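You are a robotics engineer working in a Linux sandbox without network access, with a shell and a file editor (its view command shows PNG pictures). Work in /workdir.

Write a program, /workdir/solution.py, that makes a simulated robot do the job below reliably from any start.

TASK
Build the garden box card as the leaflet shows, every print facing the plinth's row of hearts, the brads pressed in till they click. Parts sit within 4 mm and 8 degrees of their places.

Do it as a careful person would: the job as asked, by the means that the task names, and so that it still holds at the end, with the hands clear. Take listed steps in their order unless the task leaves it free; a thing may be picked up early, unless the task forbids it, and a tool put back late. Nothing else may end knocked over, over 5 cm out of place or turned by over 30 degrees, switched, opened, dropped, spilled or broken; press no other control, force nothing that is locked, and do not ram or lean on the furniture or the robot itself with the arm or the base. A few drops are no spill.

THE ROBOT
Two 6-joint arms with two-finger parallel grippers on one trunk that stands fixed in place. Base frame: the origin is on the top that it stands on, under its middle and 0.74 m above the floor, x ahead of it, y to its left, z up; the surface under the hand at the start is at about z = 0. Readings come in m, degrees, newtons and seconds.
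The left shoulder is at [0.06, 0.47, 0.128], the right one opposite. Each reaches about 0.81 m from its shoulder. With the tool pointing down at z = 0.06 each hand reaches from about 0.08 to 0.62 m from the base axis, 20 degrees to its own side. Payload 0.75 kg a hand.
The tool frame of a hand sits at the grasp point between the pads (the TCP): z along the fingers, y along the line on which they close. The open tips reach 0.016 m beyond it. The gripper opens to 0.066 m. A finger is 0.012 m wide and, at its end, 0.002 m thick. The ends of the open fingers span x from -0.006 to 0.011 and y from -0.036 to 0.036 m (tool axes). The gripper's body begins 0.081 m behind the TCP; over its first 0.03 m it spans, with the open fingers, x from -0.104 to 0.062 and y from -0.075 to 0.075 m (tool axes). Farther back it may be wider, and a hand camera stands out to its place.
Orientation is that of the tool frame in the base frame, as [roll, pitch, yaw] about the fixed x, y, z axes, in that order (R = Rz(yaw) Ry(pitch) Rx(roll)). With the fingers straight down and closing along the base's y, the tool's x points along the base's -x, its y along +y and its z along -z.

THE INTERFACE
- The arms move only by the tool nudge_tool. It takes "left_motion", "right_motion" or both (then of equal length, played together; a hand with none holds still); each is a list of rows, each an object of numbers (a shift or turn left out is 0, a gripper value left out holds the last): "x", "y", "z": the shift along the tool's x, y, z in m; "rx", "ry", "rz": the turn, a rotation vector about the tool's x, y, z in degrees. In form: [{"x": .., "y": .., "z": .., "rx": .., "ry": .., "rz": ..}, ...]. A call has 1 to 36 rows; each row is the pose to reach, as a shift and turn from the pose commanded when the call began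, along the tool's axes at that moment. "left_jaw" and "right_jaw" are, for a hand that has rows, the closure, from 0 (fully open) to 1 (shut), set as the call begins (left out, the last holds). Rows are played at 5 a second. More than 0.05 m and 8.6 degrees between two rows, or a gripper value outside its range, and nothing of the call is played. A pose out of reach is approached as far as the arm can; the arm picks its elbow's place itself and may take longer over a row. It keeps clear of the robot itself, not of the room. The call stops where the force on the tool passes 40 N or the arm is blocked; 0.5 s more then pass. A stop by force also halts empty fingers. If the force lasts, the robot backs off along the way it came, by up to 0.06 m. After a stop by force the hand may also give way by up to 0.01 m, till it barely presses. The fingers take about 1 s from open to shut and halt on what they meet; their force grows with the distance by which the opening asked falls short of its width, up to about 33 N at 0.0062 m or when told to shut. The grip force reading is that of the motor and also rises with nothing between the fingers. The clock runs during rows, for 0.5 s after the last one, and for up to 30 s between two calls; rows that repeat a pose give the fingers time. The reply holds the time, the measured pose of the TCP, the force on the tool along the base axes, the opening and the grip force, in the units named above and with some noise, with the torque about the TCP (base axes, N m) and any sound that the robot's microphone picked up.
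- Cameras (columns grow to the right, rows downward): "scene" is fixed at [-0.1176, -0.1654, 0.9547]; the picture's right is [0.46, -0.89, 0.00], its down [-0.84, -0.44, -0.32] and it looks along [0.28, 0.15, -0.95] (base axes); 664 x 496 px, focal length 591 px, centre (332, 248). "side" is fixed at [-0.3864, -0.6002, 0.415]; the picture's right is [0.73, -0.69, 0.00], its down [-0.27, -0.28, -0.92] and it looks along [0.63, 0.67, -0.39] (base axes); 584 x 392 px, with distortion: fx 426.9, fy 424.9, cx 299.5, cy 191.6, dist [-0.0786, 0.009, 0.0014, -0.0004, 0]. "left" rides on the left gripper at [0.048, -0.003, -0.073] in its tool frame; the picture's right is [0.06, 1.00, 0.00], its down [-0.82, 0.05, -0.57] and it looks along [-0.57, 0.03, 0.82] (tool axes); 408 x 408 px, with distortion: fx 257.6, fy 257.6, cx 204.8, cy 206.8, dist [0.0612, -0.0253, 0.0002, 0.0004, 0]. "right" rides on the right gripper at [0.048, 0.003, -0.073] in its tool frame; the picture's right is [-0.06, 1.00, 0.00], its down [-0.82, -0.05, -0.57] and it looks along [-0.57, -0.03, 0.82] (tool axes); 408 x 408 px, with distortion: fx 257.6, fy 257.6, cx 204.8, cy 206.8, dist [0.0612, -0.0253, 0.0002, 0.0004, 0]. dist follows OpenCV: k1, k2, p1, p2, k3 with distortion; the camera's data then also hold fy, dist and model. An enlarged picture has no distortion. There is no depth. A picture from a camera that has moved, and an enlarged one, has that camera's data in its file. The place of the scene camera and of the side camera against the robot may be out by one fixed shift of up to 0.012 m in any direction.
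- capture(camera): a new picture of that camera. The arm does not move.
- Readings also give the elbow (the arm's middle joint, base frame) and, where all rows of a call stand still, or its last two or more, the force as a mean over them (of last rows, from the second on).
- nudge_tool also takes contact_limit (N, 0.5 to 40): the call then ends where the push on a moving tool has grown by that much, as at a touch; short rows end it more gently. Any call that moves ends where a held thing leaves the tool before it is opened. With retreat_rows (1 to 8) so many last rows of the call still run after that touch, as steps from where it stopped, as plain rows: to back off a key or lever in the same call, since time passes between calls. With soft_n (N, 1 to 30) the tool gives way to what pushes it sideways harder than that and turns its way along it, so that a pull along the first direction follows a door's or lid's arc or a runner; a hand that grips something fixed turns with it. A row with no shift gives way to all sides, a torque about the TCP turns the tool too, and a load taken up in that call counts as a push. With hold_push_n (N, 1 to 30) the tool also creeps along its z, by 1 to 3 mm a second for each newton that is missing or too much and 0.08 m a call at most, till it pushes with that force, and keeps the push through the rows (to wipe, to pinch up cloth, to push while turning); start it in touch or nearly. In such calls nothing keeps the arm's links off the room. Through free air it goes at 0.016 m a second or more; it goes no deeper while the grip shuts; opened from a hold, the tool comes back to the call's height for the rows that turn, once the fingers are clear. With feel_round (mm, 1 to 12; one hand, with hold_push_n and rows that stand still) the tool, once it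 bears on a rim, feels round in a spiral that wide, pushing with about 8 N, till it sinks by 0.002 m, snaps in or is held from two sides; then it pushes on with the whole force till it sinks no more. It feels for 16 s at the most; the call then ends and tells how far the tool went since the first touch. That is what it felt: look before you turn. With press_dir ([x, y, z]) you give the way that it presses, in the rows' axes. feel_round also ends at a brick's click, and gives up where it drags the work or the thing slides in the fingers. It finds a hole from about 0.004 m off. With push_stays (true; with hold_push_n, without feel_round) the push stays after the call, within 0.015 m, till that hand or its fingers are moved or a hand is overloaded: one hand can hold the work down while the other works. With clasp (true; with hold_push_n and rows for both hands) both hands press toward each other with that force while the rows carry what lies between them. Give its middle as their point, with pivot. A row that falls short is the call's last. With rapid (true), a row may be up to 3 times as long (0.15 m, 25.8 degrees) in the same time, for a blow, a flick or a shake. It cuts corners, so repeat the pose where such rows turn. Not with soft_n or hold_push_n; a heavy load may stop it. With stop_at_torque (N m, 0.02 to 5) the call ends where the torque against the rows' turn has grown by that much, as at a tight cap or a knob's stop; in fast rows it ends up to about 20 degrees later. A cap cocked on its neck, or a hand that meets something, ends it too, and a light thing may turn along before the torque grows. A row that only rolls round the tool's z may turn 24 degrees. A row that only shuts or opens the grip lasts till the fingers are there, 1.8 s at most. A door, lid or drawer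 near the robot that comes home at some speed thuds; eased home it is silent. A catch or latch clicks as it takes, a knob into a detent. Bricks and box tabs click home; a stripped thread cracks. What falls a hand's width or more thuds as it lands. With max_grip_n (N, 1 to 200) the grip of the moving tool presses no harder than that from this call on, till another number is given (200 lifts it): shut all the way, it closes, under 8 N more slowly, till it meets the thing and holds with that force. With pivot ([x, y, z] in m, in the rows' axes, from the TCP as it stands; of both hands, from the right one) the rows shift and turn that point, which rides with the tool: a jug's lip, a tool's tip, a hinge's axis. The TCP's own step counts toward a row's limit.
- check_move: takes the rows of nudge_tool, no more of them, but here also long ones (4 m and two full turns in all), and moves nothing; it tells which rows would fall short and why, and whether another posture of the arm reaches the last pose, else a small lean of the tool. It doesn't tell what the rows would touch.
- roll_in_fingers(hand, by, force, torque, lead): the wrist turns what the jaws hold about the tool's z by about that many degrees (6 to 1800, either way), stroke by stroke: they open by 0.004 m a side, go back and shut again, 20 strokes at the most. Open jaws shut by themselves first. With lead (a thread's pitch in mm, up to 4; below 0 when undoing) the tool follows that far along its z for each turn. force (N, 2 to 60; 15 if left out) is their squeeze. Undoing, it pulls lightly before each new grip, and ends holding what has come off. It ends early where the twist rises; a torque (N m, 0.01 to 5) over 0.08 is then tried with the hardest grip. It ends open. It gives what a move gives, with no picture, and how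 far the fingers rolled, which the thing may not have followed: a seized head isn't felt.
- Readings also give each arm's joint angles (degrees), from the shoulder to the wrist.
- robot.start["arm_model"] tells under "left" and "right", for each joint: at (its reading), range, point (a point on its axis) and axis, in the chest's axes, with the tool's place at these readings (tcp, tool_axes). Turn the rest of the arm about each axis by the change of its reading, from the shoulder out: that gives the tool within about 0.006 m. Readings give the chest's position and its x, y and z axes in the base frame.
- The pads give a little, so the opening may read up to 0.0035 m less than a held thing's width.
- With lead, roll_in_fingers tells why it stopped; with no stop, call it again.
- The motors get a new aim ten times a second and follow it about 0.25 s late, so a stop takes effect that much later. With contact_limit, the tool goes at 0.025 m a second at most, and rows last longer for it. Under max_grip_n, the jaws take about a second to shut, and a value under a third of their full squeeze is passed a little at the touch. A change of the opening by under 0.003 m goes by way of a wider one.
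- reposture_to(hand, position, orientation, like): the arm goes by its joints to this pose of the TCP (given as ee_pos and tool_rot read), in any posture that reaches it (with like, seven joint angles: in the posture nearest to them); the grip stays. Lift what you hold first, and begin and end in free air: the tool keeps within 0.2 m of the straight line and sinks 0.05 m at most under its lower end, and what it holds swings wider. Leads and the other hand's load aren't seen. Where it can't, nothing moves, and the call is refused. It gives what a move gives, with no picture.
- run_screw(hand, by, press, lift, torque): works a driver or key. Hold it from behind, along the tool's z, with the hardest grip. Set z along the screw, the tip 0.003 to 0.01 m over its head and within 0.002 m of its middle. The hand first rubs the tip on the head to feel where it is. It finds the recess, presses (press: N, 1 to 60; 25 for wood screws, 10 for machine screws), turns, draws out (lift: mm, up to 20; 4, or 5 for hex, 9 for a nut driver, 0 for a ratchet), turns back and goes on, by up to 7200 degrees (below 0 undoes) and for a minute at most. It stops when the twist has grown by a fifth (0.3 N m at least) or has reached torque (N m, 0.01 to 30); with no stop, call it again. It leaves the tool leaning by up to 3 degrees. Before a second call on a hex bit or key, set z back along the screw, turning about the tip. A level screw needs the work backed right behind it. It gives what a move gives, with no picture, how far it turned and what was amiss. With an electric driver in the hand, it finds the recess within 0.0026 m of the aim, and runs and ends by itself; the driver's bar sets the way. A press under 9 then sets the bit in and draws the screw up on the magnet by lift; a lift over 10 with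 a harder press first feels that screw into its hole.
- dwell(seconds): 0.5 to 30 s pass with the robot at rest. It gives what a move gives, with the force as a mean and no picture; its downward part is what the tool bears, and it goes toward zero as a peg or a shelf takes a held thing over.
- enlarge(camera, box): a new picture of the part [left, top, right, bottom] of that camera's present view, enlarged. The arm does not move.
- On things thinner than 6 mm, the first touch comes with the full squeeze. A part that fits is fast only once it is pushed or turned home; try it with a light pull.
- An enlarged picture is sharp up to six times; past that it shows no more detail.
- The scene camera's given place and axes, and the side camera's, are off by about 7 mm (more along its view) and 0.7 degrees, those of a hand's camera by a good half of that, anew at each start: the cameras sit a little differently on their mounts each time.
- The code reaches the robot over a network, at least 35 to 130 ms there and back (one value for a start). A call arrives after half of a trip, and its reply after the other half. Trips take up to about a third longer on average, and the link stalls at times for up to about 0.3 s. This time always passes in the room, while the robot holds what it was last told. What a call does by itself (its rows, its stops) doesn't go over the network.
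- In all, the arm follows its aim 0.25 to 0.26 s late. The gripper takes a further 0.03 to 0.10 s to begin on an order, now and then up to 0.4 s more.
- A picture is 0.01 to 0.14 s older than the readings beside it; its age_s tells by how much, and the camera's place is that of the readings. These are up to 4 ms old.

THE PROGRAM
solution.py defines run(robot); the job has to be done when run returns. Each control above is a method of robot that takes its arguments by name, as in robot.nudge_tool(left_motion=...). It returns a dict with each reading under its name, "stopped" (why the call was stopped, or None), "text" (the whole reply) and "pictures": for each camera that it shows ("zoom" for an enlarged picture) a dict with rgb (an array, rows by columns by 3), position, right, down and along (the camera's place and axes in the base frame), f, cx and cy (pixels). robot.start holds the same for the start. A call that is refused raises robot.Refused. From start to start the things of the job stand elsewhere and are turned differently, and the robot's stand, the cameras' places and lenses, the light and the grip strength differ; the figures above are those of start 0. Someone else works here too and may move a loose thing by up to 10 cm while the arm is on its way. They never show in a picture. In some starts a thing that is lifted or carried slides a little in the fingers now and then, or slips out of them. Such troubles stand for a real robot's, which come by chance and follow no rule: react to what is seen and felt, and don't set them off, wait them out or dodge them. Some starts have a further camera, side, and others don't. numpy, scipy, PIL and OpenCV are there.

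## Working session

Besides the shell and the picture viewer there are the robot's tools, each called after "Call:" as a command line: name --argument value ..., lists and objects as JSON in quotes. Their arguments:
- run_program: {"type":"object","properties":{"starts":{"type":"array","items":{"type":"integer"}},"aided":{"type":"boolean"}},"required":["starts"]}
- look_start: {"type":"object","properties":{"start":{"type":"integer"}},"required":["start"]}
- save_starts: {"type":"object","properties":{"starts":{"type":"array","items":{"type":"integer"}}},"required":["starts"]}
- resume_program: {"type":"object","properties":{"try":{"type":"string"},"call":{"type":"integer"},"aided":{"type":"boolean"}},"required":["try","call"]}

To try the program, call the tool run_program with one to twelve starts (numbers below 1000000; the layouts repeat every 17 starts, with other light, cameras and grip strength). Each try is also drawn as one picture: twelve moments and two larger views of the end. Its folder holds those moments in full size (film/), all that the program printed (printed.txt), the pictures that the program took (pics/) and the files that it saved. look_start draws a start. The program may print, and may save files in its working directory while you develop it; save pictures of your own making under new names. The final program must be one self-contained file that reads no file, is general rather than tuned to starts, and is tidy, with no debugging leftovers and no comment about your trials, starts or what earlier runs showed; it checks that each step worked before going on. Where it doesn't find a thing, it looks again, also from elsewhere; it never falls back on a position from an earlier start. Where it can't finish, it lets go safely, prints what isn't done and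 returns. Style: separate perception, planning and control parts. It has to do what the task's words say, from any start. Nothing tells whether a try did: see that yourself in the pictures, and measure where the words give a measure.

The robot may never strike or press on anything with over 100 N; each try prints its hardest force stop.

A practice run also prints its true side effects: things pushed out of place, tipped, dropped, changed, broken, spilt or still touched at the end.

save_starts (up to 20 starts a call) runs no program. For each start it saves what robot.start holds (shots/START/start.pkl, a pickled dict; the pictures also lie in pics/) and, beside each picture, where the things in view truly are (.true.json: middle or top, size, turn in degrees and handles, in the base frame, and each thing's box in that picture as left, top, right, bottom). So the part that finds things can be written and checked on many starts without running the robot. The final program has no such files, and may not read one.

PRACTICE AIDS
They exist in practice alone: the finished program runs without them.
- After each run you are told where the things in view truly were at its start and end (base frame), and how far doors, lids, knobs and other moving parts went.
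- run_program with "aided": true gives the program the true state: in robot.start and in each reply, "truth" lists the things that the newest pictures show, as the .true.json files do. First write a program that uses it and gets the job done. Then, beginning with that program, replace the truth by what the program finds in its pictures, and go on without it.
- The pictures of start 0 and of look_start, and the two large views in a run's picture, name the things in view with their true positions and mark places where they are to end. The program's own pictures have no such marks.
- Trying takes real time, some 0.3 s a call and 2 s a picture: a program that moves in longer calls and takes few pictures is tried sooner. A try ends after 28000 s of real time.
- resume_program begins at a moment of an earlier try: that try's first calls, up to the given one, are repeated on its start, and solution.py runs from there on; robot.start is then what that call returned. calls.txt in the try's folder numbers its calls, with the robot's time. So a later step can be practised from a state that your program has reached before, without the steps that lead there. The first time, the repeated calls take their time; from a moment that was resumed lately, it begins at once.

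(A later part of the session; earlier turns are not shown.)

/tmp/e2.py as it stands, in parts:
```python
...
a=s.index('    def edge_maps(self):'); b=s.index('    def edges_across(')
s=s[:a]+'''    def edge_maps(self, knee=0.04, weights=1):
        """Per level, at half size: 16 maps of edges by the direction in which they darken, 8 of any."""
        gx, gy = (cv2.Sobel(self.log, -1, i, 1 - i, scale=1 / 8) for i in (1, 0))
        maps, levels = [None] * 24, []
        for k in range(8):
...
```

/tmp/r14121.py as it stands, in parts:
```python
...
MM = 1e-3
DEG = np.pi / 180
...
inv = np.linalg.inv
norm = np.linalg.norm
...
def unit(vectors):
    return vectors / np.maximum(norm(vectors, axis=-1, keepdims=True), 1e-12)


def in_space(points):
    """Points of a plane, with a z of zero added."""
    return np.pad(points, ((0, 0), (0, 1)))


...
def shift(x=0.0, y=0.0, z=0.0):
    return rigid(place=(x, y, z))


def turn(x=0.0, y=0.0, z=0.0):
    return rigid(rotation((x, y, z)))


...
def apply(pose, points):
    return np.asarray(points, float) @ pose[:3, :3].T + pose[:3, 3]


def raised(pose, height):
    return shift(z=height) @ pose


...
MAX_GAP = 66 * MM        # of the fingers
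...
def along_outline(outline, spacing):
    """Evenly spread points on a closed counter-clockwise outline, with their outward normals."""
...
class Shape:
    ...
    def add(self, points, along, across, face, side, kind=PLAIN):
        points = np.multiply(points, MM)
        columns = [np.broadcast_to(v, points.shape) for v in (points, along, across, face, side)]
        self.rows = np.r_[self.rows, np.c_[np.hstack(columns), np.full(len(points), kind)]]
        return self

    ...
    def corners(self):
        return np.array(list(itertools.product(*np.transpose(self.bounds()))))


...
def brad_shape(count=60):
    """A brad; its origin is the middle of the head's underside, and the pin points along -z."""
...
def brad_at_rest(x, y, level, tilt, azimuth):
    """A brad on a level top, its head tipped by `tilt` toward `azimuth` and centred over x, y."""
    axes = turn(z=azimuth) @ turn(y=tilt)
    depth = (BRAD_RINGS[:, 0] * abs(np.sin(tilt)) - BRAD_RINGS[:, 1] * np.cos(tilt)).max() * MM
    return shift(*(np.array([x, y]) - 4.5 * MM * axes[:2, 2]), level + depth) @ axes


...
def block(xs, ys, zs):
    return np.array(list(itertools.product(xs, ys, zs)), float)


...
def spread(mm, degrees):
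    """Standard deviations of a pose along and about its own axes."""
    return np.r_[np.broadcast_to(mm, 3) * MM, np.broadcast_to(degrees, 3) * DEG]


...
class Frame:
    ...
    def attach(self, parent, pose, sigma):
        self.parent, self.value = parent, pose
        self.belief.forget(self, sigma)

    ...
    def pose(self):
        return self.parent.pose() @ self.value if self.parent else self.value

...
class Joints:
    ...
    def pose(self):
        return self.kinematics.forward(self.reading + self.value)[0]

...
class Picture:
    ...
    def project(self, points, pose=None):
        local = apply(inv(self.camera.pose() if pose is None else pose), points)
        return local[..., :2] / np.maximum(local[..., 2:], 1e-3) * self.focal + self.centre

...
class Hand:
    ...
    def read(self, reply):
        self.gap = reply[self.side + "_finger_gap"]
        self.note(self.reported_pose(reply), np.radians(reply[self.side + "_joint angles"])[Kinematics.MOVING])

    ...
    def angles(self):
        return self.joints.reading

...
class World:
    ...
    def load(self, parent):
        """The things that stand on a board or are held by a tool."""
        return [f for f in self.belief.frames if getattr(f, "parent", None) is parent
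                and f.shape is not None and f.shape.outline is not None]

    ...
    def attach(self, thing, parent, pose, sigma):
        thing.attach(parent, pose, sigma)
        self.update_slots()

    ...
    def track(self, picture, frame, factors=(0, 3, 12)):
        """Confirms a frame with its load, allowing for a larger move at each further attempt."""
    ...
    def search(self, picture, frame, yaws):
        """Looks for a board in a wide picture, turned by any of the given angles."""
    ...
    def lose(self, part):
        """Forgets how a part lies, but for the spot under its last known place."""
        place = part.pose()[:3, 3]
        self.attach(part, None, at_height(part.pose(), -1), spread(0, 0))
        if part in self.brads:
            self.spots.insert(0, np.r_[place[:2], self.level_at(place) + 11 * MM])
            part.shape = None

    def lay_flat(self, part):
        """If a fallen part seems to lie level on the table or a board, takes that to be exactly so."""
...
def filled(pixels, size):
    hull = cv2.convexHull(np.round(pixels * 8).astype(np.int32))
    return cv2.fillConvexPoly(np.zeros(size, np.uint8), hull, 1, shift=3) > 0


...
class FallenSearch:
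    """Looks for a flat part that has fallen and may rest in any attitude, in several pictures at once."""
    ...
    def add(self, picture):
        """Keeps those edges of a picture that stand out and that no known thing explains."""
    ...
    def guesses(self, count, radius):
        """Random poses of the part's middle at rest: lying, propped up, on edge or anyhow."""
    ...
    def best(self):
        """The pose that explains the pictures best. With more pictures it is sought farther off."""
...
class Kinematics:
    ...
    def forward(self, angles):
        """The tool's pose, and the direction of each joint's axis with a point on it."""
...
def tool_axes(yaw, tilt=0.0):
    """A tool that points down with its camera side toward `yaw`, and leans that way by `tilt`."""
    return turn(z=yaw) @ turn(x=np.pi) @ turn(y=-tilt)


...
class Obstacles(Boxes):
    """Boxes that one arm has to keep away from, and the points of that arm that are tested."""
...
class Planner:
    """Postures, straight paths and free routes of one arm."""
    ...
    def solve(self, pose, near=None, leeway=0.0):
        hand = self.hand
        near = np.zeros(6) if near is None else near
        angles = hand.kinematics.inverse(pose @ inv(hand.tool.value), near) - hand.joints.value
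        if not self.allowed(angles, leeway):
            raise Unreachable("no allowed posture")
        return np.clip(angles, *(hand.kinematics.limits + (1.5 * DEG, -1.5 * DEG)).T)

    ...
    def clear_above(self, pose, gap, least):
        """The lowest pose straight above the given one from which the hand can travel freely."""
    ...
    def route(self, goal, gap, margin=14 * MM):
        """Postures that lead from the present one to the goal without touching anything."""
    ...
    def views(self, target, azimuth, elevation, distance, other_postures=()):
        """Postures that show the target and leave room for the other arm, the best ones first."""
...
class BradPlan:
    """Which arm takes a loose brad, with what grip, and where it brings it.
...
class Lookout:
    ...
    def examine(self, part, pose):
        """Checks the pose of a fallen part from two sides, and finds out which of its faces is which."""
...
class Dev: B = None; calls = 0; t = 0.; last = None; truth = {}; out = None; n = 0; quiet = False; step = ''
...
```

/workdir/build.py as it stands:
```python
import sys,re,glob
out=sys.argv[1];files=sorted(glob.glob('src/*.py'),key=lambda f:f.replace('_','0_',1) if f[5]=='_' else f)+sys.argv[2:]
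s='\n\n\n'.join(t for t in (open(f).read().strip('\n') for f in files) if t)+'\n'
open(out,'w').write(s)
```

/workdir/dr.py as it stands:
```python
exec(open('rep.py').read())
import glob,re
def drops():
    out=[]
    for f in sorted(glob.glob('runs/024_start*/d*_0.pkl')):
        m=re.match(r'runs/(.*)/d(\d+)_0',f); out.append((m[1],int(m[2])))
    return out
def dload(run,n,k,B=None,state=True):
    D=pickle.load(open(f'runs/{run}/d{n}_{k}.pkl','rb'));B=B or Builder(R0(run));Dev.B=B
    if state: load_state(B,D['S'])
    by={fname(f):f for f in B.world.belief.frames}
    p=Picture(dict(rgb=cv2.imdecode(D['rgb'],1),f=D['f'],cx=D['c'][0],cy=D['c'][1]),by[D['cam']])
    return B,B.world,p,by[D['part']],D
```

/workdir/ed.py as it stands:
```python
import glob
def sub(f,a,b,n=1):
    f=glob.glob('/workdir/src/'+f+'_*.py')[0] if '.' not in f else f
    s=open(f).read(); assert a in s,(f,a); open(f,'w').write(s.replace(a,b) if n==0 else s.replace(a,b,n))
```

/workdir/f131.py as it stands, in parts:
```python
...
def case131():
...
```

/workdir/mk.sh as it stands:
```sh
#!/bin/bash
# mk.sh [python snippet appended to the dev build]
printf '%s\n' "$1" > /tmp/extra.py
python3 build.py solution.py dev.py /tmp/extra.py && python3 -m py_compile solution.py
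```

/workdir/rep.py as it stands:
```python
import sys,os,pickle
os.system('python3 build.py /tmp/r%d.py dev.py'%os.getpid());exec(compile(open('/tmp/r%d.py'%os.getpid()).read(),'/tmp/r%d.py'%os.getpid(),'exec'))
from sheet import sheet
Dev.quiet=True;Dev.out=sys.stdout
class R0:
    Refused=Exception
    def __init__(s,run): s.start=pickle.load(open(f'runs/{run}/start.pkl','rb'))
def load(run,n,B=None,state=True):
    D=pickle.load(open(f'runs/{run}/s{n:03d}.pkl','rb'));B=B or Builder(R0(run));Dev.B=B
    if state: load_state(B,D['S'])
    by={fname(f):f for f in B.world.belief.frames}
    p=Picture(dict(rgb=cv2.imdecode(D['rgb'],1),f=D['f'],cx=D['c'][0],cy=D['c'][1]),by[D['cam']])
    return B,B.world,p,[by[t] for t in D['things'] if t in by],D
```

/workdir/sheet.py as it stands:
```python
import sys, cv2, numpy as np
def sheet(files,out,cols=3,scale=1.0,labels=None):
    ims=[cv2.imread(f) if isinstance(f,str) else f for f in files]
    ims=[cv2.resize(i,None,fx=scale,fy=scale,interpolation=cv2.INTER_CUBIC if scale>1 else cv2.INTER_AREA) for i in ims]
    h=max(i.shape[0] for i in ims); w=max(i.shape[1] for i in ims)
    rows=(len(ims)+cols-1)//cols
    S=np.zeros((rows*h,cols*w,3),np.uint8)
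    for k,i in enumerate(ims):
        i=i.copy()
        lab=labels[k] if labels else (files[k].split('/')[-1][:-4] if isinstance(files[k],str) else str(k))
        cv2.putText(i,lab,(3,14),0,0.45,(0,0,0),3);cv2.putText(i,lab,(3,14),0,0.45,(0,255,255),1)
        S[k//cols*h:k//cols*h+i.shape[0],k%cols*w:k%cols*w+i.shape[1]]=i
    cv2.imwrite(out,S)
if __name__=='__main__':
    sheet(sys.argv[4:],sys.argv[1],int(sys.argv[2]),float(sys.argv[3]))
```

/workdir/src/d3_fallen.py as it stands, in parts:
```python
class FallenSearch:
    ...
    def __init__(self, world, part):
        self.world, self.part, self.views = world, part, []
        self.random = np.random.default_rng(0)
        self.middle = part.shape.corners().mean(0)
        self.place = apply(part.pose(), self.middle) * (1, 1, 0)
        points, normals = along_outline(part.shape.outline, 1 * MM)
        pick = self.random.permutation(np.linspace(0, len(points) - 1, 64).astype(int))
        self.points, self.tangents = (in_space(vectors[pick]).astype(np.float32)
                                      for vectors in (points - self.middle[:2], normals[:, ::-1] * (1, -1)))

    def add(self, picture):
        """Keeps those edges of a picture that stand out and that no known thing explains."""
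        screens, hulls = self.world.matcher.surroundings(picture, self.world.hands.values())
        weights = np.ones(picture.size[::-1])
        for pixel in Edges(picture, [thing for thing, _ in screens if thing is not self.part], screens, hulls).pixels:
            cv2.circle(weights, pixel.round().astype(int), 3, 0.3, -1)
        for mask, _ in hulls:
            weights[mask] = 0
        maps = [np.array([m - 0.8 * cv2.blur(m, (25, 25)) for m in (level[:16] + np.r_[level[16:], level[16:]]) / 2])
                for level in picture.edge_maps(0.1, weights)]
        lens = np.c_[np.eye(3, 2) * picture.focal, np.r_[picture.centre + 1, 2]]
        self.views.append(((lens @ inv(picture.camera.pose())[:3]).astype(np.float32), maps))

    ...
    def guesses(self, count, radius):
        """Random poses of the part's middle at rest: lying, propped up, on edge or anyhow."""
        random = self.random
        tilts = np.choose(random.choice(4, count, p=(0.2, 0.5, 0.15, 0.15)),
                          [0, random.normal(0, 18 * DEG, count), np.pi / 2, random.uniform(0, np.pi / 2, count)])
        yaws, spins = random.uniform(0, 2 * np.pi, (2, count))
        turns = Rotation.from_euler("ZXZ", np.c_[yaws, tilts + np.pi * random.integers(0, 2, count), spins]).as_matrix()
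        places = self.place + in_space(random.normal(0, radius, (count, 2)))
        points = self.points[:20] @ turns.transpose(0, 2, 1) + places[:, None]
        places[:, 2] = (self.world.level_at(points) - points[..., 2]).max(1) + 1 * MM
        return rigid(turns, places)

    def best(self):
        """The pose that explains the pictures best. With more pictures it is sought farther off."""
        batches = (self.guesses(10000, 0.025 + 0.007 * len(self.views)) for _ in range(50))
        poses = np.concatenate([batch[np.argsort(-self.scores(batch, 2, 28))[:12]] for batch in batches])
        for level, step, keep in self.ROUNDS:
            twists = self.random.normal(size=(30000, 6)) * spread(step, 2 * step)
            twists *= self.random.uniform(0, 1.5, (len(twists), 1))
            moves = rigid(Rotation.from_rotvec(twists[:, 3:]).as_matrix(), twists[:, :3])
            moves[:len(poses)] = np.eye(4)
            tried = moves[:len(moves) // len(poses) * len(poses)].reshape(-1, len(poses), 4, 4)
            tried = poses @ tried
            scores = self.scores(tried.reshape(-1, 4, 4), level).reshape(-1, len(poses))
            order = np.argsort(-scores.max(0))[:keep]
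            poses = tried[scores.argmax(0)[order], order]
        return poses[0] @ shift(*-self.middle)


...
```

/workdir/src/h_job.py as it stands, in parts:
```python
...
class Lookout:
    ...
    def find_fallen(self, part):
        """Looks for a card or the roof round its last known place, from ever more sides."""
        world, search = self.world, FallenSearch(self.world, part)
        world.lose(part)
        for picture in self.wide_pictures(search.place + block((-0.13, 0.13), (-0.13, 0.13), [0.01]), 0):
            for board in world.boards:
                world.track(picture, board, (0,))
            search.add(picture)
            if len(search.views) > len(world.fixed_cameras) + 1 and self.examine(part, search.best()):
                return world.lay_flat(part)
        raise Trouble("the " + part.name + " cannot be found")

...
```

```bash
cd /workdir; cat > e3.py <<'EOF'
from ed import sub
# ---- fallen search
sub('d3','''        self.world, self.part, self.views = world, part, []
''','''        self.world, self.part, self.views, self.tried = world, part, [], []
''')
sub('d3','''            cv2.circle(weights, pixel.round().astype(int), 3, 0.3, -1)
''','''            cv2.circle(weights, pixel.round().astype(int), 3, 0.3, -1)
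        sheet = apply(self.world.leaflet.pose(), block(*(np.linspace(-a, a, 40) for a in (0.216, 0.155)), [0]))
        sheet = sheet[apply(inv(picture.camera.pose()), sheet)[:, 2] > 0.05]
        if len(sheet):
            weights[filled(picture.project(sheet), weights.shape)] = 0.3
''')
sub('d3','''        """Random poses of the part's middle at rest: lying, propped up, on edge or anyhow."""
''','''        """Random poses of the part's middle at rest: lying, propped up, on edge or anyhow."""
''')
sub('d3','''    def best(self):
        """The pose that explains the pictures best. With more pictures it is sought farther off."""
        batches = (self.guesses(10000, 0.025 + 0.007 * len(self.views)) for _ in range(50))
        poses = np.concatenate([batch[np.argsort(-self.scores(batch, 2, 28))[:12]] for batch in batches])
''','''    def best(self, elsewhere=False):
        """The pose that explains the pictures best; if asked, away from the places that have been tried."""
        def ratings(poses, level, count=64):
            barred = (poses[:, 2, :3] @ self.points[:20].T).min(1) + poses[:, 2, 3] < -4 * MM
            for place in self.tried * elsewhere:
                barred |= norm(poses[:, :3, 3] - place, axis=1) < 0.03
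            return self.scores(poses, level, count) - barred

        batches = (self.guesses(10000, radius) for radius in np.linspace(0.04, 0.02 * len(self.views) + 0.03, 70))
        poses = np.concatenate([batch[np.argsort(-ratings(batch, 2, 28))[:10]] for batch in batches])
''')
sub('d3','''            scores = self.scores(tried.reshape(-1, 4, 4), level).reshape(-1, len(poses))
''','''            scores = ratings(tried.reshape(-1, 4, 4), level).reshape(-1, len(poses))
''')
sub('d3','''        return poses[0] @ shift(*-self.middle)
''','''        self.tried.append(poses[0][:3, 3])
        return poses[0] @ shift(*-self.middle)
''')
sub('d3','''            tried = moves[:len(moves) // len(poses) * len(poses)].reshape(-1, len(poses), 4, 4)
            tried = poses @ tried
            scores = ratings(tried.reshape(-1, 4, 4), level).reshape(-1, len(poses))
            order = np.argsort(-scores.max(0))[:keep]
            poses = tried[scores.argmax(0)[order], order]
''','''            moved = poses @ moves[:len(moves) // len(poses) * len(poses)].reshape(-1, len(poses), 4, 4)
            scores = ratings(moved.reshape(-1, 4, 4), level).reshape(-1, len(poses))
            order = np.argsort(-scores.max(0))[:keep]
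            poses = moved[scores.argmax(0)[order], order]
''')
sub('h','''            if len(search.views) > len(world.fixed_cameras) + 1 and self.examine(part, search.best()):
                return world.lay_flat(part)
''','''            if len(search.views) > len(world.fixed_cameras) + 1 \\
                    and any(self.examine(part, search.best(elsewhere)) for elsewhere in (False, True)):
                return world.lay_flat(part)
''')
sub('h','block((-0.13, 0.13), (-0.13, 0.13), [0.01])','block((-0.15, 0.15), (-0.15, 0.15), [0.01])')
EOF
PYTHONPATH=. python3 e3.py; cat > f131b.py <<'EOF'
exec(open('f131.py').read().split("if __name__")[0])
Dev.out=open('/dev/null','w')
if sys.argv[1]=='a':
    B,W,part,pics=case131();W.attach(part,None,shift(.223,-.2,.1)@turn(x=np.pi/2)@shift(*-part.shape.corners().mean(0)),spread(0,0))
    F=FallenSearch(W,part);W.lose(part)
    for k,p in enumerate(pics):
        F.add(p)
        if k>=3:
            F.tried=[]
            for e in (False,True):
                t=time.time();b=F.best(e);m=b@shift(*F.middle);print(k,e,m[:3,3].round(3),m[:3,2].round(2),F.scores(m[None],0),round(time.time()-t),flush=True)
for i,(run,n) in list(enumerate(drops()))[int(sys.argv[2]):int(sys.argv[3])]:
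    B=F=None
    for k in (0,2,3,4):
        B,W,p,part,D=dload(run,n,k,B)
        if F is None: part.value=D['was'];F=FallenSearch(W,part);W.lose(part)
        for b in W.boards: W.track(p,b,(0,))
        F.add(p)
    ref=pickle.load(open('/tmp/fallen%d.pkl'%i,'rb'))@shift(*F.middle);m=F.best()@shift(*F.middle)
    print(i,part.name,'off',round(norm(ref[:2,3]-F.place[:2])*1e3),'err',round(norm(m[:3,3]-ref[:3,3])*1e3),round(abs(m[:3,2]@ref[:3,2]),2),round(m[:3,1]@ref[:3,1],2),F.scores(np.array([m,ref]),0).round(2),flush=True)
EOF
export OMP_NUM_THREADS=1 OPENBLAS_NUM_THREADS=1; (python3 f131b.py a 0 10 > /tmp/fa.txt 2>&1 &  python3 f131b.py b 10 28 > /tmp/fb.txt 2>&1 &) ; sleep 150; cat /tmp/fa.txt /tmp/fb.txt
```

```text
3 False [ 0.324 -0.165  0.005] [-0.87 -0.01 -0.5 ] [1.242786] 12
3 True [ 0.257 -0.311  0.021] [ 0.01 -0.    1.  ] [1.1213691] 12
4 False [ 0.324 -0.166  0.004] [0.88 0.   0.48] [1.4521167] 13
4 True [ 0.324 -0.136  0.005] [0.86 0.01 0.51] [1.3421032] 17
5 False [ 0.324 -0.167  0.005] [ 0.85 -0.    0.53] [1.7381527] 18
5 True [ 0.324 -0.136  0.005] [-0.87 -0.01 -0.5 ] [1.6283281] 17
6 False [ 0.324 -0.164  0.005] [-0.85 -0.   -0.52] [2.0782354] 17
6 True [ 0.323 -0.131  0.006] [0.83 0.01 0.56] [1.9336691] 19
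10 tree off 59 err 2 1.0 1.0 [2.18 2.16]
11 cloud off 59 err 1 1.0 1.0 [2.18 2.11]
12 butterfly off 45 err 1 1.0 1.0 [2.13 1.98]
13 banner off 29 err 1 1.0 1.0 [2.41 2.2 ]
14 sky off 39 err 1 1.0 1.0 [1.68 1.61]
15 butterfly off 35 err 1 1.0 1.0 [1.9  1.77]
16 red flower off 53 err 2 1.0 1.0 [2.28 1.84]
17 meadow off 38 err 2 0.98 0.98 [1.41 1.05]
```

```bash
cd /workdir; pkill -f f131b.py; cat /tmp/fb.txt | tail -4; cat > e3.py <<'EOF'
from ed import sub
sub('d3','''        """How well the outline lies on edges at each pose; those count most that all darken the same way."""
        total = 0
        for camera, maps in self.views:
''','''        """How well the outline lies on edges at each pose.

        Edges count most if they all darken the same way, and least if the part is seen edge-on.
        """
        total = 0
        for eye, camera, maps in self.views:
            facing = abs((unit(eye - poses[:, :3, 3]) * poses[:, :3, 2]).sum(1))
''')
sub('d3','''            total += np.maximum(*(maps[level][(bins + side) & 15, rows, columns].mean(1) for side in (0, 8)))
''','''            fit = np.maximum(*(maps[level][(bins + side) & 15, rows, columns].mean(1) for side in (0, 8)))
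            total += fit * np.minimum(0.4 + 1.2 * facing, 1)
''')
sub('d3','''        self.views.append(((lens @ inv(picture.camera.pose())[:3]).astype(np.float32), maps))
''','''        self.views.append((camera[:3, 3], (lens @ inv(camera)[:3]).astype(np.float32), maps))
''')
sub('d3','''        weights = np.ones(picture.size[::-1])
''','''        camera, weights = picture.camera.pose(), np.ones(picture.size[::-1])
''')
sub('d3','apply(inv(picture.camera.pose()), sheet)','apply(inv(camera), sheet)')
EOF
PYTHONPATH=. python3 e3.py; export OMP_NUM_THREADS=1 OPENBLAS_NUM_THREADS=1; (python3 f131b.py a 0 10 > /tmp/fa.txt 2>&1 &  python3 f131b.py b 10 28 > /tmp/fb.txt 2>&1 &) ; sleep 5; cat > e4.py <<'EOF'
from ed import sub
# ---- the robot's own keep-out round the arm's foot
sub('f','''        return min((gaps[:len(points)] - tips * (self.points[:, 2] < -70 * MM)).min(), gaps[len(points):].min() - 0.04,
                   to_other[:-len(links)].min() - 0.045, to_other[-len(links):].min() - 0.09)
''','''        return min((gaps[:len(points)] - tips * (self.points[:, 2] < -70 * MM)).min(), gaps[len(points):].min() - 0.04,
                   to_other[:-len(links)].min() - 0.045, to_other[-len(links):].min() - 0.09, self.from_foot(angles))

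    def from_foot(self, angles):
        """The room that is left round the arm's own foot, which the robot keeps clear of by its own readings."""
        kinematics = self.hand.kinematics
        points = apply(kinematics.forward(angles)[0], self.points[::2])
        beside, above = norm(points[:, :2] - kinematics.points[1, :2], axis=1) - 0.097, points[:, 2] - 0.069
        return 0.6 * (np.hypot(np.maximum(beside, 0), np.maximum(above, 0)).min() - 0.016)
''')
sub('f','''        """Within the joint limits, clear of the wrist's dead point, and with the elbow over the bench."""
''','''        """Within the joint limits, not folded onto itself, off the wrist's dead point, the elbow over the bench."""
''')
sub('f','''            and angles[4] > 12 * DEG - leeway / 2 and abs(elbow[1]) < 0.61 + 0.1 * leeway
''','''            and 12 * DEG - leeway / 2 < angles[4] < 245 * DEG + leeway / 2 - angles[2] \\
            and abs(elbow[1]) < 0.61 + 0.1 * leeway
''')
sub('g','''        self.arm, self.slipped = arm, "left the tool" in reason
''','''        self.arm, self.slipped = arm, "left the tool" in reason
        self.refused = "robot's body" in reason or "out of reach" in reason      # it has touched nothing
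''')
sub('g','''reply["stopped"] or "it cannot get any farther")''','''reply["stopped"] or "the pose is out of reach")''')
sub('g','''            except Unreachable:
                continue
            yield True
''','''            except Unreachable:
                continue
            except Interrupted as stop:
                if stop.refused:
                    continue
                raise
            yield True
''')
EOF
PYTHONPATH=. python3 e4.py; sleep 140; cat /tmp/fa.txt /tmp/fb.txt
```

```text
15 butterfly off 35 err 1 1.0 1.0 [1.9  1.77]
16 red flower off 53 err 2 1.0 1.0 [2.28 1.84]
17 meadow off 38 err 2 0.98 0.98 [1.41 1.05]
18 cloud off 20 err 1 1.0 1.0 [1.64 1.5 ]
3 False [ 0.257 -0.311  0.022] [0.01 0.03 1.  ] [1.12152326] 14
3 True [ 0.321 -0.167  0.004] [-0.57  0.   -0.82] [0.67584051] 14
4 False [ 0.257 -0.311  0.021] [0.   0.03 1.  ] [1.20468597] 16
4 True [ 0.321 -0.167  0.005] [-0.67 -0.   -0.74] [0.82873448] 15
5 False [ 0.257 -0.311  0.021] [-0.    0.01  1.  ] [1.43300441] 17
5 True [ 0.321 -0.167  0.005] [-0.56  0.02 -0.83] [0.98160821] 17
6 False [ 0.257 -0.311  0.021] [ 0.  0. -1.] [1.71258756] 19
6 True [ 0.323 -0.166  0.003] [-0.47  0.01 -0.88] [1.14644224] 18
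10 tree off 59 err 2 1.0 1.0 [2.18 2.16]
11 cloud off 59 err 1 1.0 1.0 [2.19 2.11]
12 butterfly off 45 err 2 1.0 1.0 [2.13 1.98]
13 banner off 29 err 1 1.0 1.0 [2.41 2.2 ]
14 sky off 39 err 1 1.0 1.0 [1.68 1.61]
15 butterfly off 35 err 1 1.0 1.0 [1.9  1.77]
16 red flower off 53 err 3 1.0 1.0 [2.28 1.84]
```

```bash
cd /workdir; export OMP_NUM_THREADS=1 OPENBLAS_NUM_THREADS=1; cat > t37.py <<'EOF'
exec(open('rep.py').read())
rng=np.random.default_rng(0);Dev.out=open('/dev/null','w')
for place in ((.196,-.429),(.182,-.412),(.17,-.41)):
  for trial in range(5):
    B,W,p,things,D=load('034_start90',275);hand=W.hands['right'];K=hand.kinematics;pl=B.arms['right'].plan
    hand.joints.value=rng.normal(size=6)*np.radians([1.5,1,1,3,2,3]);hand.gap=MAX_GAP
    hand.joints.reading=pl.solve(shift(0.24, -0.27, 0.27) @ tool_axes(-100 * DEG, 10 * DEG))
    brad=W.brads[2];brad.shape=None;spot=np.r_[place,.011];W.spots=[];toward=K.points[1]-spot;vs=[]
    for turned in np.radians([-45,45,-135,135]):
        v=next(pl.views(spot,np.arctan2(toward[1],toward[0])+turned,52*DEG,.16),None)
        if v is None: vs.append(None);continue
        try: pl.route(v,MAX_GAP);hand.joints.reading=v;e=hand.camera.pose()[:3,3]-spot;vs.append((round(np.degrees(np.arctan2(e[1],e[0]))),round(np.degrees(np.arcsin(unit(e)[2])))))
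        except Unreachable: vs.append('noroute')
        if sum(isinstance(v,tuple) for v in vs)==2: break
    brad.shape=brad_shape();brad.attach(None,brad_at_rest(*place,0,0,0),spread(1,1));t=time.time()
    try:
        P=BradPlan([a.plan for a in B.arms.values()],brad,[rng.choice([-.045,0,.045])],[]);q=pl.solve(P.source@P.grip);o=Obstacles(W,hand,.031)
        top=pl.solve(pl.clear_above(raised(P.source@P.grip,.03),.031,0),leeway=Planner.LEEWAY);n=len(pl.route(top,.031))
        print(place,vs,'direct' if P.seat is not None else 'rest',np.degrees(q).round(),round(o.from_foot(q)/.6*1e3+16),n,round(time.time()-t))
    except Unreachable as e: print(place,vs,e)
EOF
time python3 t37.py; cat /tmp/fa.txt /tmp/fb.txt | tail -n +9
```

```text
(0.196, -0.429) [(137, 62), (-103, 62)] direct [ 37.   1. 141. -14.  72. -16.] 30 11 2
(0.196, -0.429) [(122, 52), (-103, 74)] direct [ 29.   4. 140.  -7.  72.  -3.] 23 7 2
(0.196, -0.429) [(122, 44), (-118, 74)] direct [ 30.   4. 140.  -7.  73. -11.] 22 6 2
(0.196, -0.429) [(137, 62), (-118, 74)] direct [ 37.  -0. 142. -15.  69. -15.] 31 9 2
(0.196, -0.429) [(122, 52), (-88, 74)] direct [ 31.   4. 140. -10.  74.  -9.] 22 8 2
(0.182, -0.412) [(130, 52), (-95, 62)] direct [ 34.   2. 139.  -4.  73.  -9.] 29 9 1
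(0.182, -0.412) [(145, 52), (-110, 74)] direct [ 33.   4. 138. -10.  71.  -7.] 43 6 1
(0.182, -0.412) [(145, 62), (-110, 62)] direct [ 33.   1. 138. -10.  72.  -3.] 49 11 2
(0.182, -0.412) [(130, 44), (-80, 74)] direct [ 22. -11. 148.   1.  62.   3.] 26 5 2
(0.182, -0.412) [(130, 52), (-110, 62)] direct [ 21.   3. 140.  -2.  74.   2.] 20 10 2
(0.17, -0.41) [(164, 74), (-91, 62)] direct [ 30.   0. 140.  -2.  77.  -1.] 21 11 2
(0.17, -0.41) [(164, 74), (-91, 62)] direct [ 35.   2. 140.  -1.  74.  -8.] 27 9 1
(0.17, -0.41) [(164, 74), (-91, 62)] direct [ 29.  -0. 141.   1.  73.   3.] 25 11 2
(0.17, -0.41) [(134, 52), (-91, 62)] direct [ 36.   1. 140.  -3.  69.  -4.] 40 10 2
(0.17, -0.41) [(164, 62), (-106, 62)] direct [ 27.   2. 142.  -1.  71.  -1.] 23 11 2
7 False [ 0.258 -0.311  0.02 ] [ 0.02 -0.    1.  ] [1.96230353] 18
7 True [ 0.329 -0.166  0.001] [ 0.54 -0.07  0.84] [1.25059017] 27
0 sky off 71 err 1 1.0 1.0 [1.69 1.66]
10 tree off 59 err 2 1.0 1.0 [2.18 2.16]
11 cloud off 59 err 1 1.0 1.0 [2.19 2.11]
12 butterfly off 45 err 2 1.0 1.0 [2.13 1.98]
13 banner off 29 err 1 1.0 1.0 [2.41 2.2 ]
14 sky off 39 err 1 1.0 1.0 [1.68 1.61]
15 butterfly off 35 err 1 1.0 1.0 [1.9  1.77]
16 red flower off 53 err 3 1.0 1.0 [2.28 1.84]
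17 meadow off 38 err 6 0.99 0.98 [1.03 0.73]
18 cloud off 20 err 2 0.98 1.0 [1.28 1.02]
19 pink flower off 77 err 23 0.96 1.0 [1.21 0.85]
20 red flower off 90 err 81 0.32 0.97 [1.34 0.81]
real	1m0.391s
user	0m39.852s
sys	0m0.132s
```

```bash
cd /workdir; export OMP_NUM_THREADS=1 OPENBLAS_NUM_THREADS=1; cat > e4.py <<'EOF'
from ed import sub
sub('f','''        """The room that is left round the arm's own foot, which the robot keeps clear of by its own readings."""
''','''        """The room left round the arm's own foot. The robot keeps off it by its readings and by a varying margin."""
''')
sub('f','''        return 0.6 * (np.hypot(np.maximum(beside, 0), np.maximum(above, 0)).min() - 0.016)
''','''        distance = np.hypot(np.maximum(beside, 0), np.maximum(above, 0)).min()
        return max(0.4 * (distance - 0.015), distance - 0.027)
''')
EOF
PYTHONPATH=. python3 e4.py; sed -i 's|round(o.from_foot(q)/.6\*1e3+16)|round(min(o.from_foot(q)/.4+.015,o.from_foot(q)+.027)*1e3)|' t37.py; python3 t37.py; grep -n "def misses" -A8 src/*.py; cat /tmp/fa.txt /tmp/fb.txt | tail -n +11
```

```text
(0.196, -0.429) [(137, 62), (-118, 62)] direct [ 37.   1. 141. -14.  72. -16.] 30 13 3
(0.196, -0.429) [(122, 52), (-103, 62)] direct [ 29.   4. 140.  -7.  72.  -3.] 23 11 2
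(0.196, -0.429) [(122, 52), (-118, 74)] direct [ 30.   4. 140.  -7.  73. -11.] 22 7 3
(0.196, -0.429) [(152, 62), (-88, 62)] direct [ 37.  -0. 142. -15.  69. -15.] 31 9 1
(0.196, -0.429) [(137, 62), (-118, 74)] direct [ 31.   4. 140. -10.  74.  -9.] 22 6 2
(0.182, -0.412) [(130, 52), (-110, 62)] direct [ 34.   2. 139.  -4.  73.  -9.] 29 11 1
(0.182, -0.412) [(145, 62), (-110, 74)] direct [ 33.   4. 138. -10.  71.  -7.] 43 6 1
(0.182, -0.412) [(145, 62), (-110, 62)] direct [ 33.   1. 138. -10.  72.  -3.] 49 11 2
(0.182, -0.412) [(130, 52), (-80, 62)] direct [ 28.   2. 140.  -3.  72.  -4.] 26 9 2
(0.182, -0.412) [(130, 52), (-110, 62)] direct [ 21.   3. 140.  -2.  74.   2.] 20 10 2
(0.17, -0.41) [(134, 52), (-91, 62)] direct [ 30.   0. 140.  -2.  77.  -1.] 21 10 2
(0.17, -0.41) [(164, 74), (-91, 62)] direct [ 28.   2. 139.   4.  74.  -3.] 31 10 1
(0.17, -0.41) [(164, 74), (-91, 62)] direct [ 29.  -0. 141.   1.  73.   3.] 25 11 2
(0.17, -0.41) [(134, 52), (-91, 52)] direct [ 36.   1. 140.  -3.  69.  -4.] 40 15 1
(0.17, -0.41) [(134, 44), (-106, 62)] direct [ 27.   2. 142.  -1.  71.  -1.] 23 10 2
src/f2_grips.py:11:def misses(tool, missed):
src/f2_grips.py-12-    """How often the fingers have come up empty from a tool pose like this one."""
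src/f2_grips.py-13-    return sum(norm((tool - other)[:3, 3]) < 0.02 and abs(tool[:3, 1] @ other[:3, 1]) > 0.95 for other in missed)
src/f2_grips.py-14-
src/f2_grips.py-15-
src/f2_grips.py-16-def edge_points(things):
src/f2_grips.py-17-    return np.vstack([apply(thing.pose(), thing.shape.rows[:, :3]) for thing in things] + [-UP])
src/f2_grips.py-18-
src/f2_grips.py-19-
0 sky off 71 err 1 1.0 1.0 [1.69 1.66]
1 sky off 59 err 0 1.0 1.0 [1.93 1.9 ]
2 tree off 30 err 0 1.0 1.0 [1.85 1.81]
3 tree off 66 err 1 1.0 1.0 [1.22 1.18]
4 cloud off 64 err 1 1.0 1.0 [1.72 1.48]
10 tree off 59 err 2 1.0 1.0 [2.18 2.16]
11 cloud off 59 err 1 1.0 1.0 [2.19 2.11]
12 butterfly off 45 err 2 1.0 1.0 [2.13 1.98]
13 banner off 29 err 1 1.0 1.0 [2.41 2.2 ]
14 sky off 39 err 1 1.0 1.0 [1.68 1.61]
15 butterfly off 35 err 1 1.0 1.0 [1.9  1.77]
16 red flower off 53 err 3 1.0 1.0 [2.28 1.84]
17 meadow off 38 err 6 0.99 0.98 [1.03 0.73]
18 cloud off 20 err 2 0.98 1.0 [1.28 1.02]
19 pink flower off 77 err 23 0.96 1.0 [1.21 0.85]
20 red flower off 90 err 81 0.32 0.97 [1.34 0.81]
21 banner off 40 err 2 1.0 1.0 [2.36 1.91]
22 roof off 16 err 3 1.0 1.0 [2.21 1.96]
23 sky off 59 err 1 1.0 1.0 [1.75 1.72]
24 tree off 53 err 1 1.0 1.0 [1.05 1.02]
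```

```bash
cd /workdir; export OMP_NUM_THREADS=1 OPENBLAS_NUM_THREADS=1; for d in runs/0[23]*_start*; do s=${d##*start}; m=$((s%17)); if [ $m = 5 -o $m = 6 ] && [ -f $d/ck_brad_1.pkl ]; then echo $d $(grep "== brad" $d/log.txt | awk '{print $1}') $(grep bradplan $d/log.txt | sed 's/.* at \(\[[^]]*\]\).*/\1/'); fi; done; cat > f131c.py <<'EOF'
exec(open('dr.py').read())
Dev.out=open('/dev/null','w');ims=[]
for i in (19,20):
    run,n=drops()[i];B=F=None;ps=[]
    for k in (0,2,3,4):
        B,W,p,part,D=dload(run,n,k,B)
        if F is None: part.value=D['was'];F=FallenSearch(W,part);W.lose(part)
        for b in W.boards: W.track(p,b,(0,))
        F.add(p);ps.append((p,p.camera.pose()))
    ref=pickle.load(open('/tmp/fallen%d.pkl'%i,'rb'));m=F.best()
    for p,c in ps:
        im=p.rgb[...,::-1].copy();im=cv2.resize(im,None,fx=2,fy=2)
        for T,col in((ref,(0,0,255)),(m,(255,255,0))):
            for x in p.project(apply(T,in_space(along_outline(part.shape.outline,3*MM)[0])),c): cv2.circle(im,tuple((2*x+.5).astype(int).tolist()),1,col,-1)
        cc=(2*p.project((ref[:3,3]+m[:3,3])/2,c)).astype(int);im=np.pad(im,((240,240),(240,240),(0,0)));cc=cc.clip(0,np.array(im.shape[1::-1])-480);ims.append(im[cc[1]:cc[1]+480,cc[0]:cc[0]+480])
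cv2.imwrite('v/a.png',np.vstack([np.hstack(ims[:4]),np.hstack(ims[4:])]))
EOF
python3 f131c.py;  cat /tmp/fa.txt /tmp/fb.txt | tail -n +11 | awk '$(NF-4)>3'; wc -l /tmp/fa.txt /tmp/fb.txt
```

```text
runs/022_start6 500 541 [287.2 -293.0 8.1] [308.1 -209.7 8.8]
runs/023_start23 535 575 612 [287.4 -293.2 8.2] [308.1 -209.9 8.7] [182.4 -412.1 7.9]
runs/026_start40 545 604 634 [309.1 -210.2 8.8] [316.4 -210.7 7.1] [288.1 -293.0 8.4] [182.5 -411.1 8.0] [300.2 -157.0 9.5] [299.3 -221.4 8.9]
runs/034_start90 559 596 636 [197.4 -116.7 7.9] [299.9 -194.5 7.8] [195.4 -428.8 7.3] [195.5 -428.7 7.3] [195.7 -428.6 7.4] [195.6 -428.8 7.5]
17 meadow off 38 err 6 0.99 0.98 [1.03 0.73]
19 pink flower off 77 err 23 0.96 1.0 [1.21 0.85]
20 red flower off 90 err 81 0.32 0.97 [1.34 0.81]
26 meadow off 33 err 6 0.99 0.99 [1.   0.73]
  19 /tmp/fa.txt
  18 /tmp/fb.txt
  37 total
```

View /workdir/v/a.png

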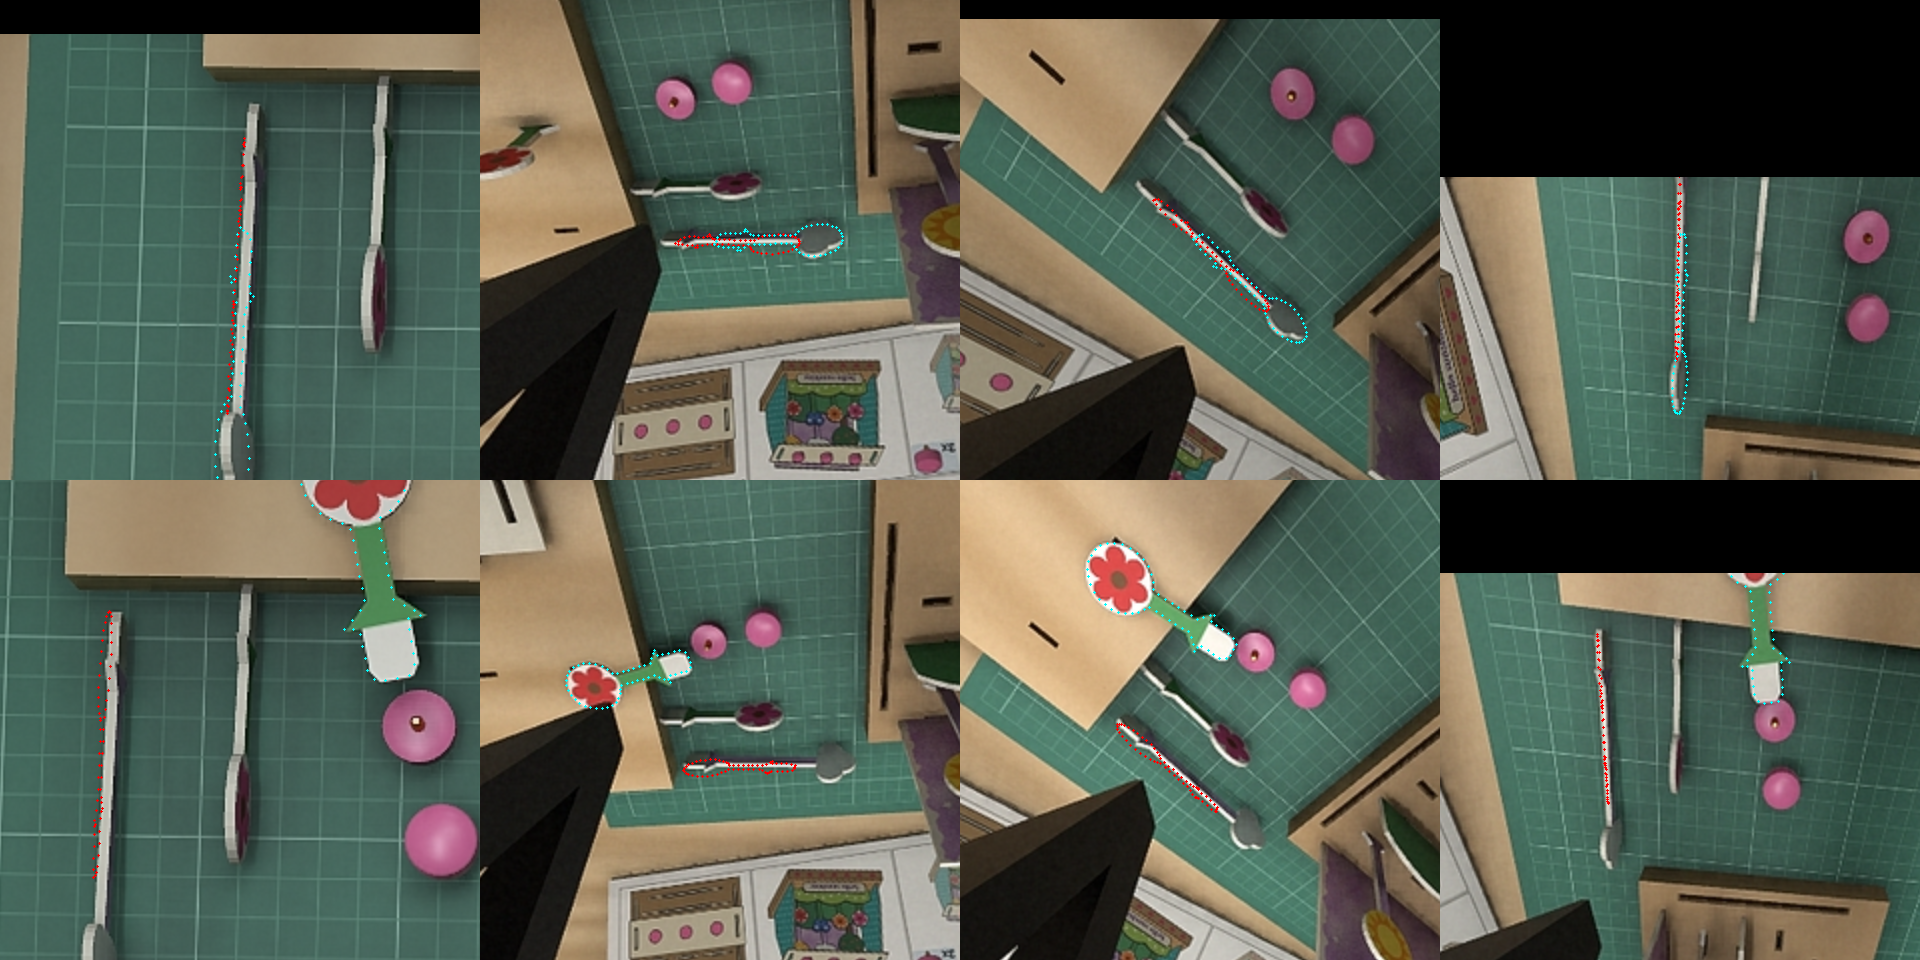

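```bash
cd /workdir; cat /tmp/fa.txt | tail -6; ./mk.sh "RESUME=('/workdir/runs/034_start90','ck_brad_3.pkl')"
```

```text
4 cloud off 64 err 1 1.0 1.0 [1.72 1.48]
5 orange flower off 72 err 2 1.0 1.0 [1.68 1.41]
6 cloud off 66 err 1 1.0 1.0 [2.2  2.16]
7 butterfly off 31 err 2 1.0 1.0 [1.48 1.36]
8 red flower off 59 err 2 1.0 1.0 [1.77 1.68]
9 meadow off 26 err 5 0.98 0.98 [1.02 0.9 ]
```

Call:
resume_program --try "034_start90" --call 636

```text
start 90: the program ran to its end; ended at 1122 s after 41 calls; force stops 0; side effects: none; picture: runs/041_start90/film.png
truly, at the start (base frame, m): slotted plinth middle [0.149, 0.048, 0.009], turned -74.0 degrees; sky panel middle [0.17, 0.265, 0.065], turned -90.0 degrees; tree cut-out middle [0.244, -0.263, 0.057], turned -89.0 degrees; cloud cut-out middle [0.245, -0.333, 0.058], turned -89.0 degrees; sun cut-out middle [0.243, -0.193, 0.062], turned -89.0 degrees; hill strip middle [0.129, 0.265, 0.038], turned -90.0 degrees; pink flower cut-out middle [0.191, -0.29, 0.041], turned -89.0 degrees; orange flower cut-out middle [0.191, -0.342, 0.044], turned -89.0 degrees; butterfly cut-out middle [0.19, -0.238, 0.047], turned -89.0 degrees; red flower cut-out middle [0.189, -0.186, 0.039], turned -89.0 degrees; meadow strip middle [0.087, 0.265, 0.028], turned -90.0 degrees; hello banner middle [0.045, 0.265, 0.022], turned -90.0 degrees; dotted side wall middle [0.213, 0.265, 0.071], turned -90.0 degrees; dotted side wall middle [0.255, 0.265, 0.071], turned -90.0 degrees; roof strip middle [0.104, -0.265, 0.03], turned -89.0 degrees; pink brad middle [0.298, -0.195, 0.009], turned -168.0 degrees
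truly, at the end (base frame, m): slotted plinth middle [0.18, 0.059, 0.009], turned -91.0 degrees; sky panel middle [0.235, 0.058, 0.063], turned -91.0 degrees; tree cut-out middle [0.212, 0.102, 0.055], turned -91.0 degrees; cloud cut-out middle [0.213, 0.059, 0.056], turned -91.0 degrees; sun cut-out middle [0.212, 0.014, 0.06], turned -91.0 degrees; hill strip middle [0.191, 0.059, 0.036], turned -91.0 degrees; pink flower cut-out middle [0.17, 0.11, 0.039], turned -91.0 degrees; orange flower cut-out middle [0.17, 0.076, 0.042], turned -91.0 degrees; butterfly cut-out middle [0.169, 0.043, 0.045], turned -91.0 degrees; red flower cut-out middle [0.168, 0.009, 0.037], turned -91.0 degrees; meadow strip middle [0.147, 0.06, 0.026], turned -91.0 degrees; hello banner middle [0.125, 0.061, 0.02], turned -91.0 degrees; dotted side wall middle [0.181, 0.133, 0.069], turned 179.0 degrees; dotted side wall middle [0.178, -0.015, 0.069], turned 179.0 degrees; roof strip middle [0.179, 0.059, 0.128], turned -91.0 degrees; pink brad middle [0.179, 0.059, 0.131], turned -53.0 degrees
end 677 1122 118
```

```bash
cd /workdir; grep -E "SHORT|STOPPED|BACKOFF|bradplan|== |sight|SOUND|LOST" runs/041_start90/log.txt | cut -c1-200; python3 build.py solution.py; python3 -m py_compile solution.py; awk 'length>120' solution.py; cp solution.py /tmp/final_042.py; rm -rf /tmp/src_042; cp -r src /tmp/src_042; python3 -m pyflakes solution.py 2>&1 | head -5; pgrep -fa python | head
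```

```text
 636 == brad 3 sim 0 real 0
 639   sight right [183.2 -429.4 11.0] {0: (0, 0.965), 44: (70, 0.933), 90: (130, 0.888), 180: (0, 0.842)}
 641   sight right [183.2 -429.4 11.0] {0: (0, 0.961), 44: (260, 0.93), 180: (0, 0.865), 90: (240, 0.792)}
 641   bradplan right grip [ 0.57 -0.   -0.82] [ 0. -1.  0.] at [195.2 -429.2 7.2] axis [-0. -0.  1.] hole -45 spin 119 0.7s
 665 SOUND heard: snap
 670 == checking the card sim 1097 real 93
 676 == clearing the hands sim 1117 real 113
python3.13: No module named pyflakes
```

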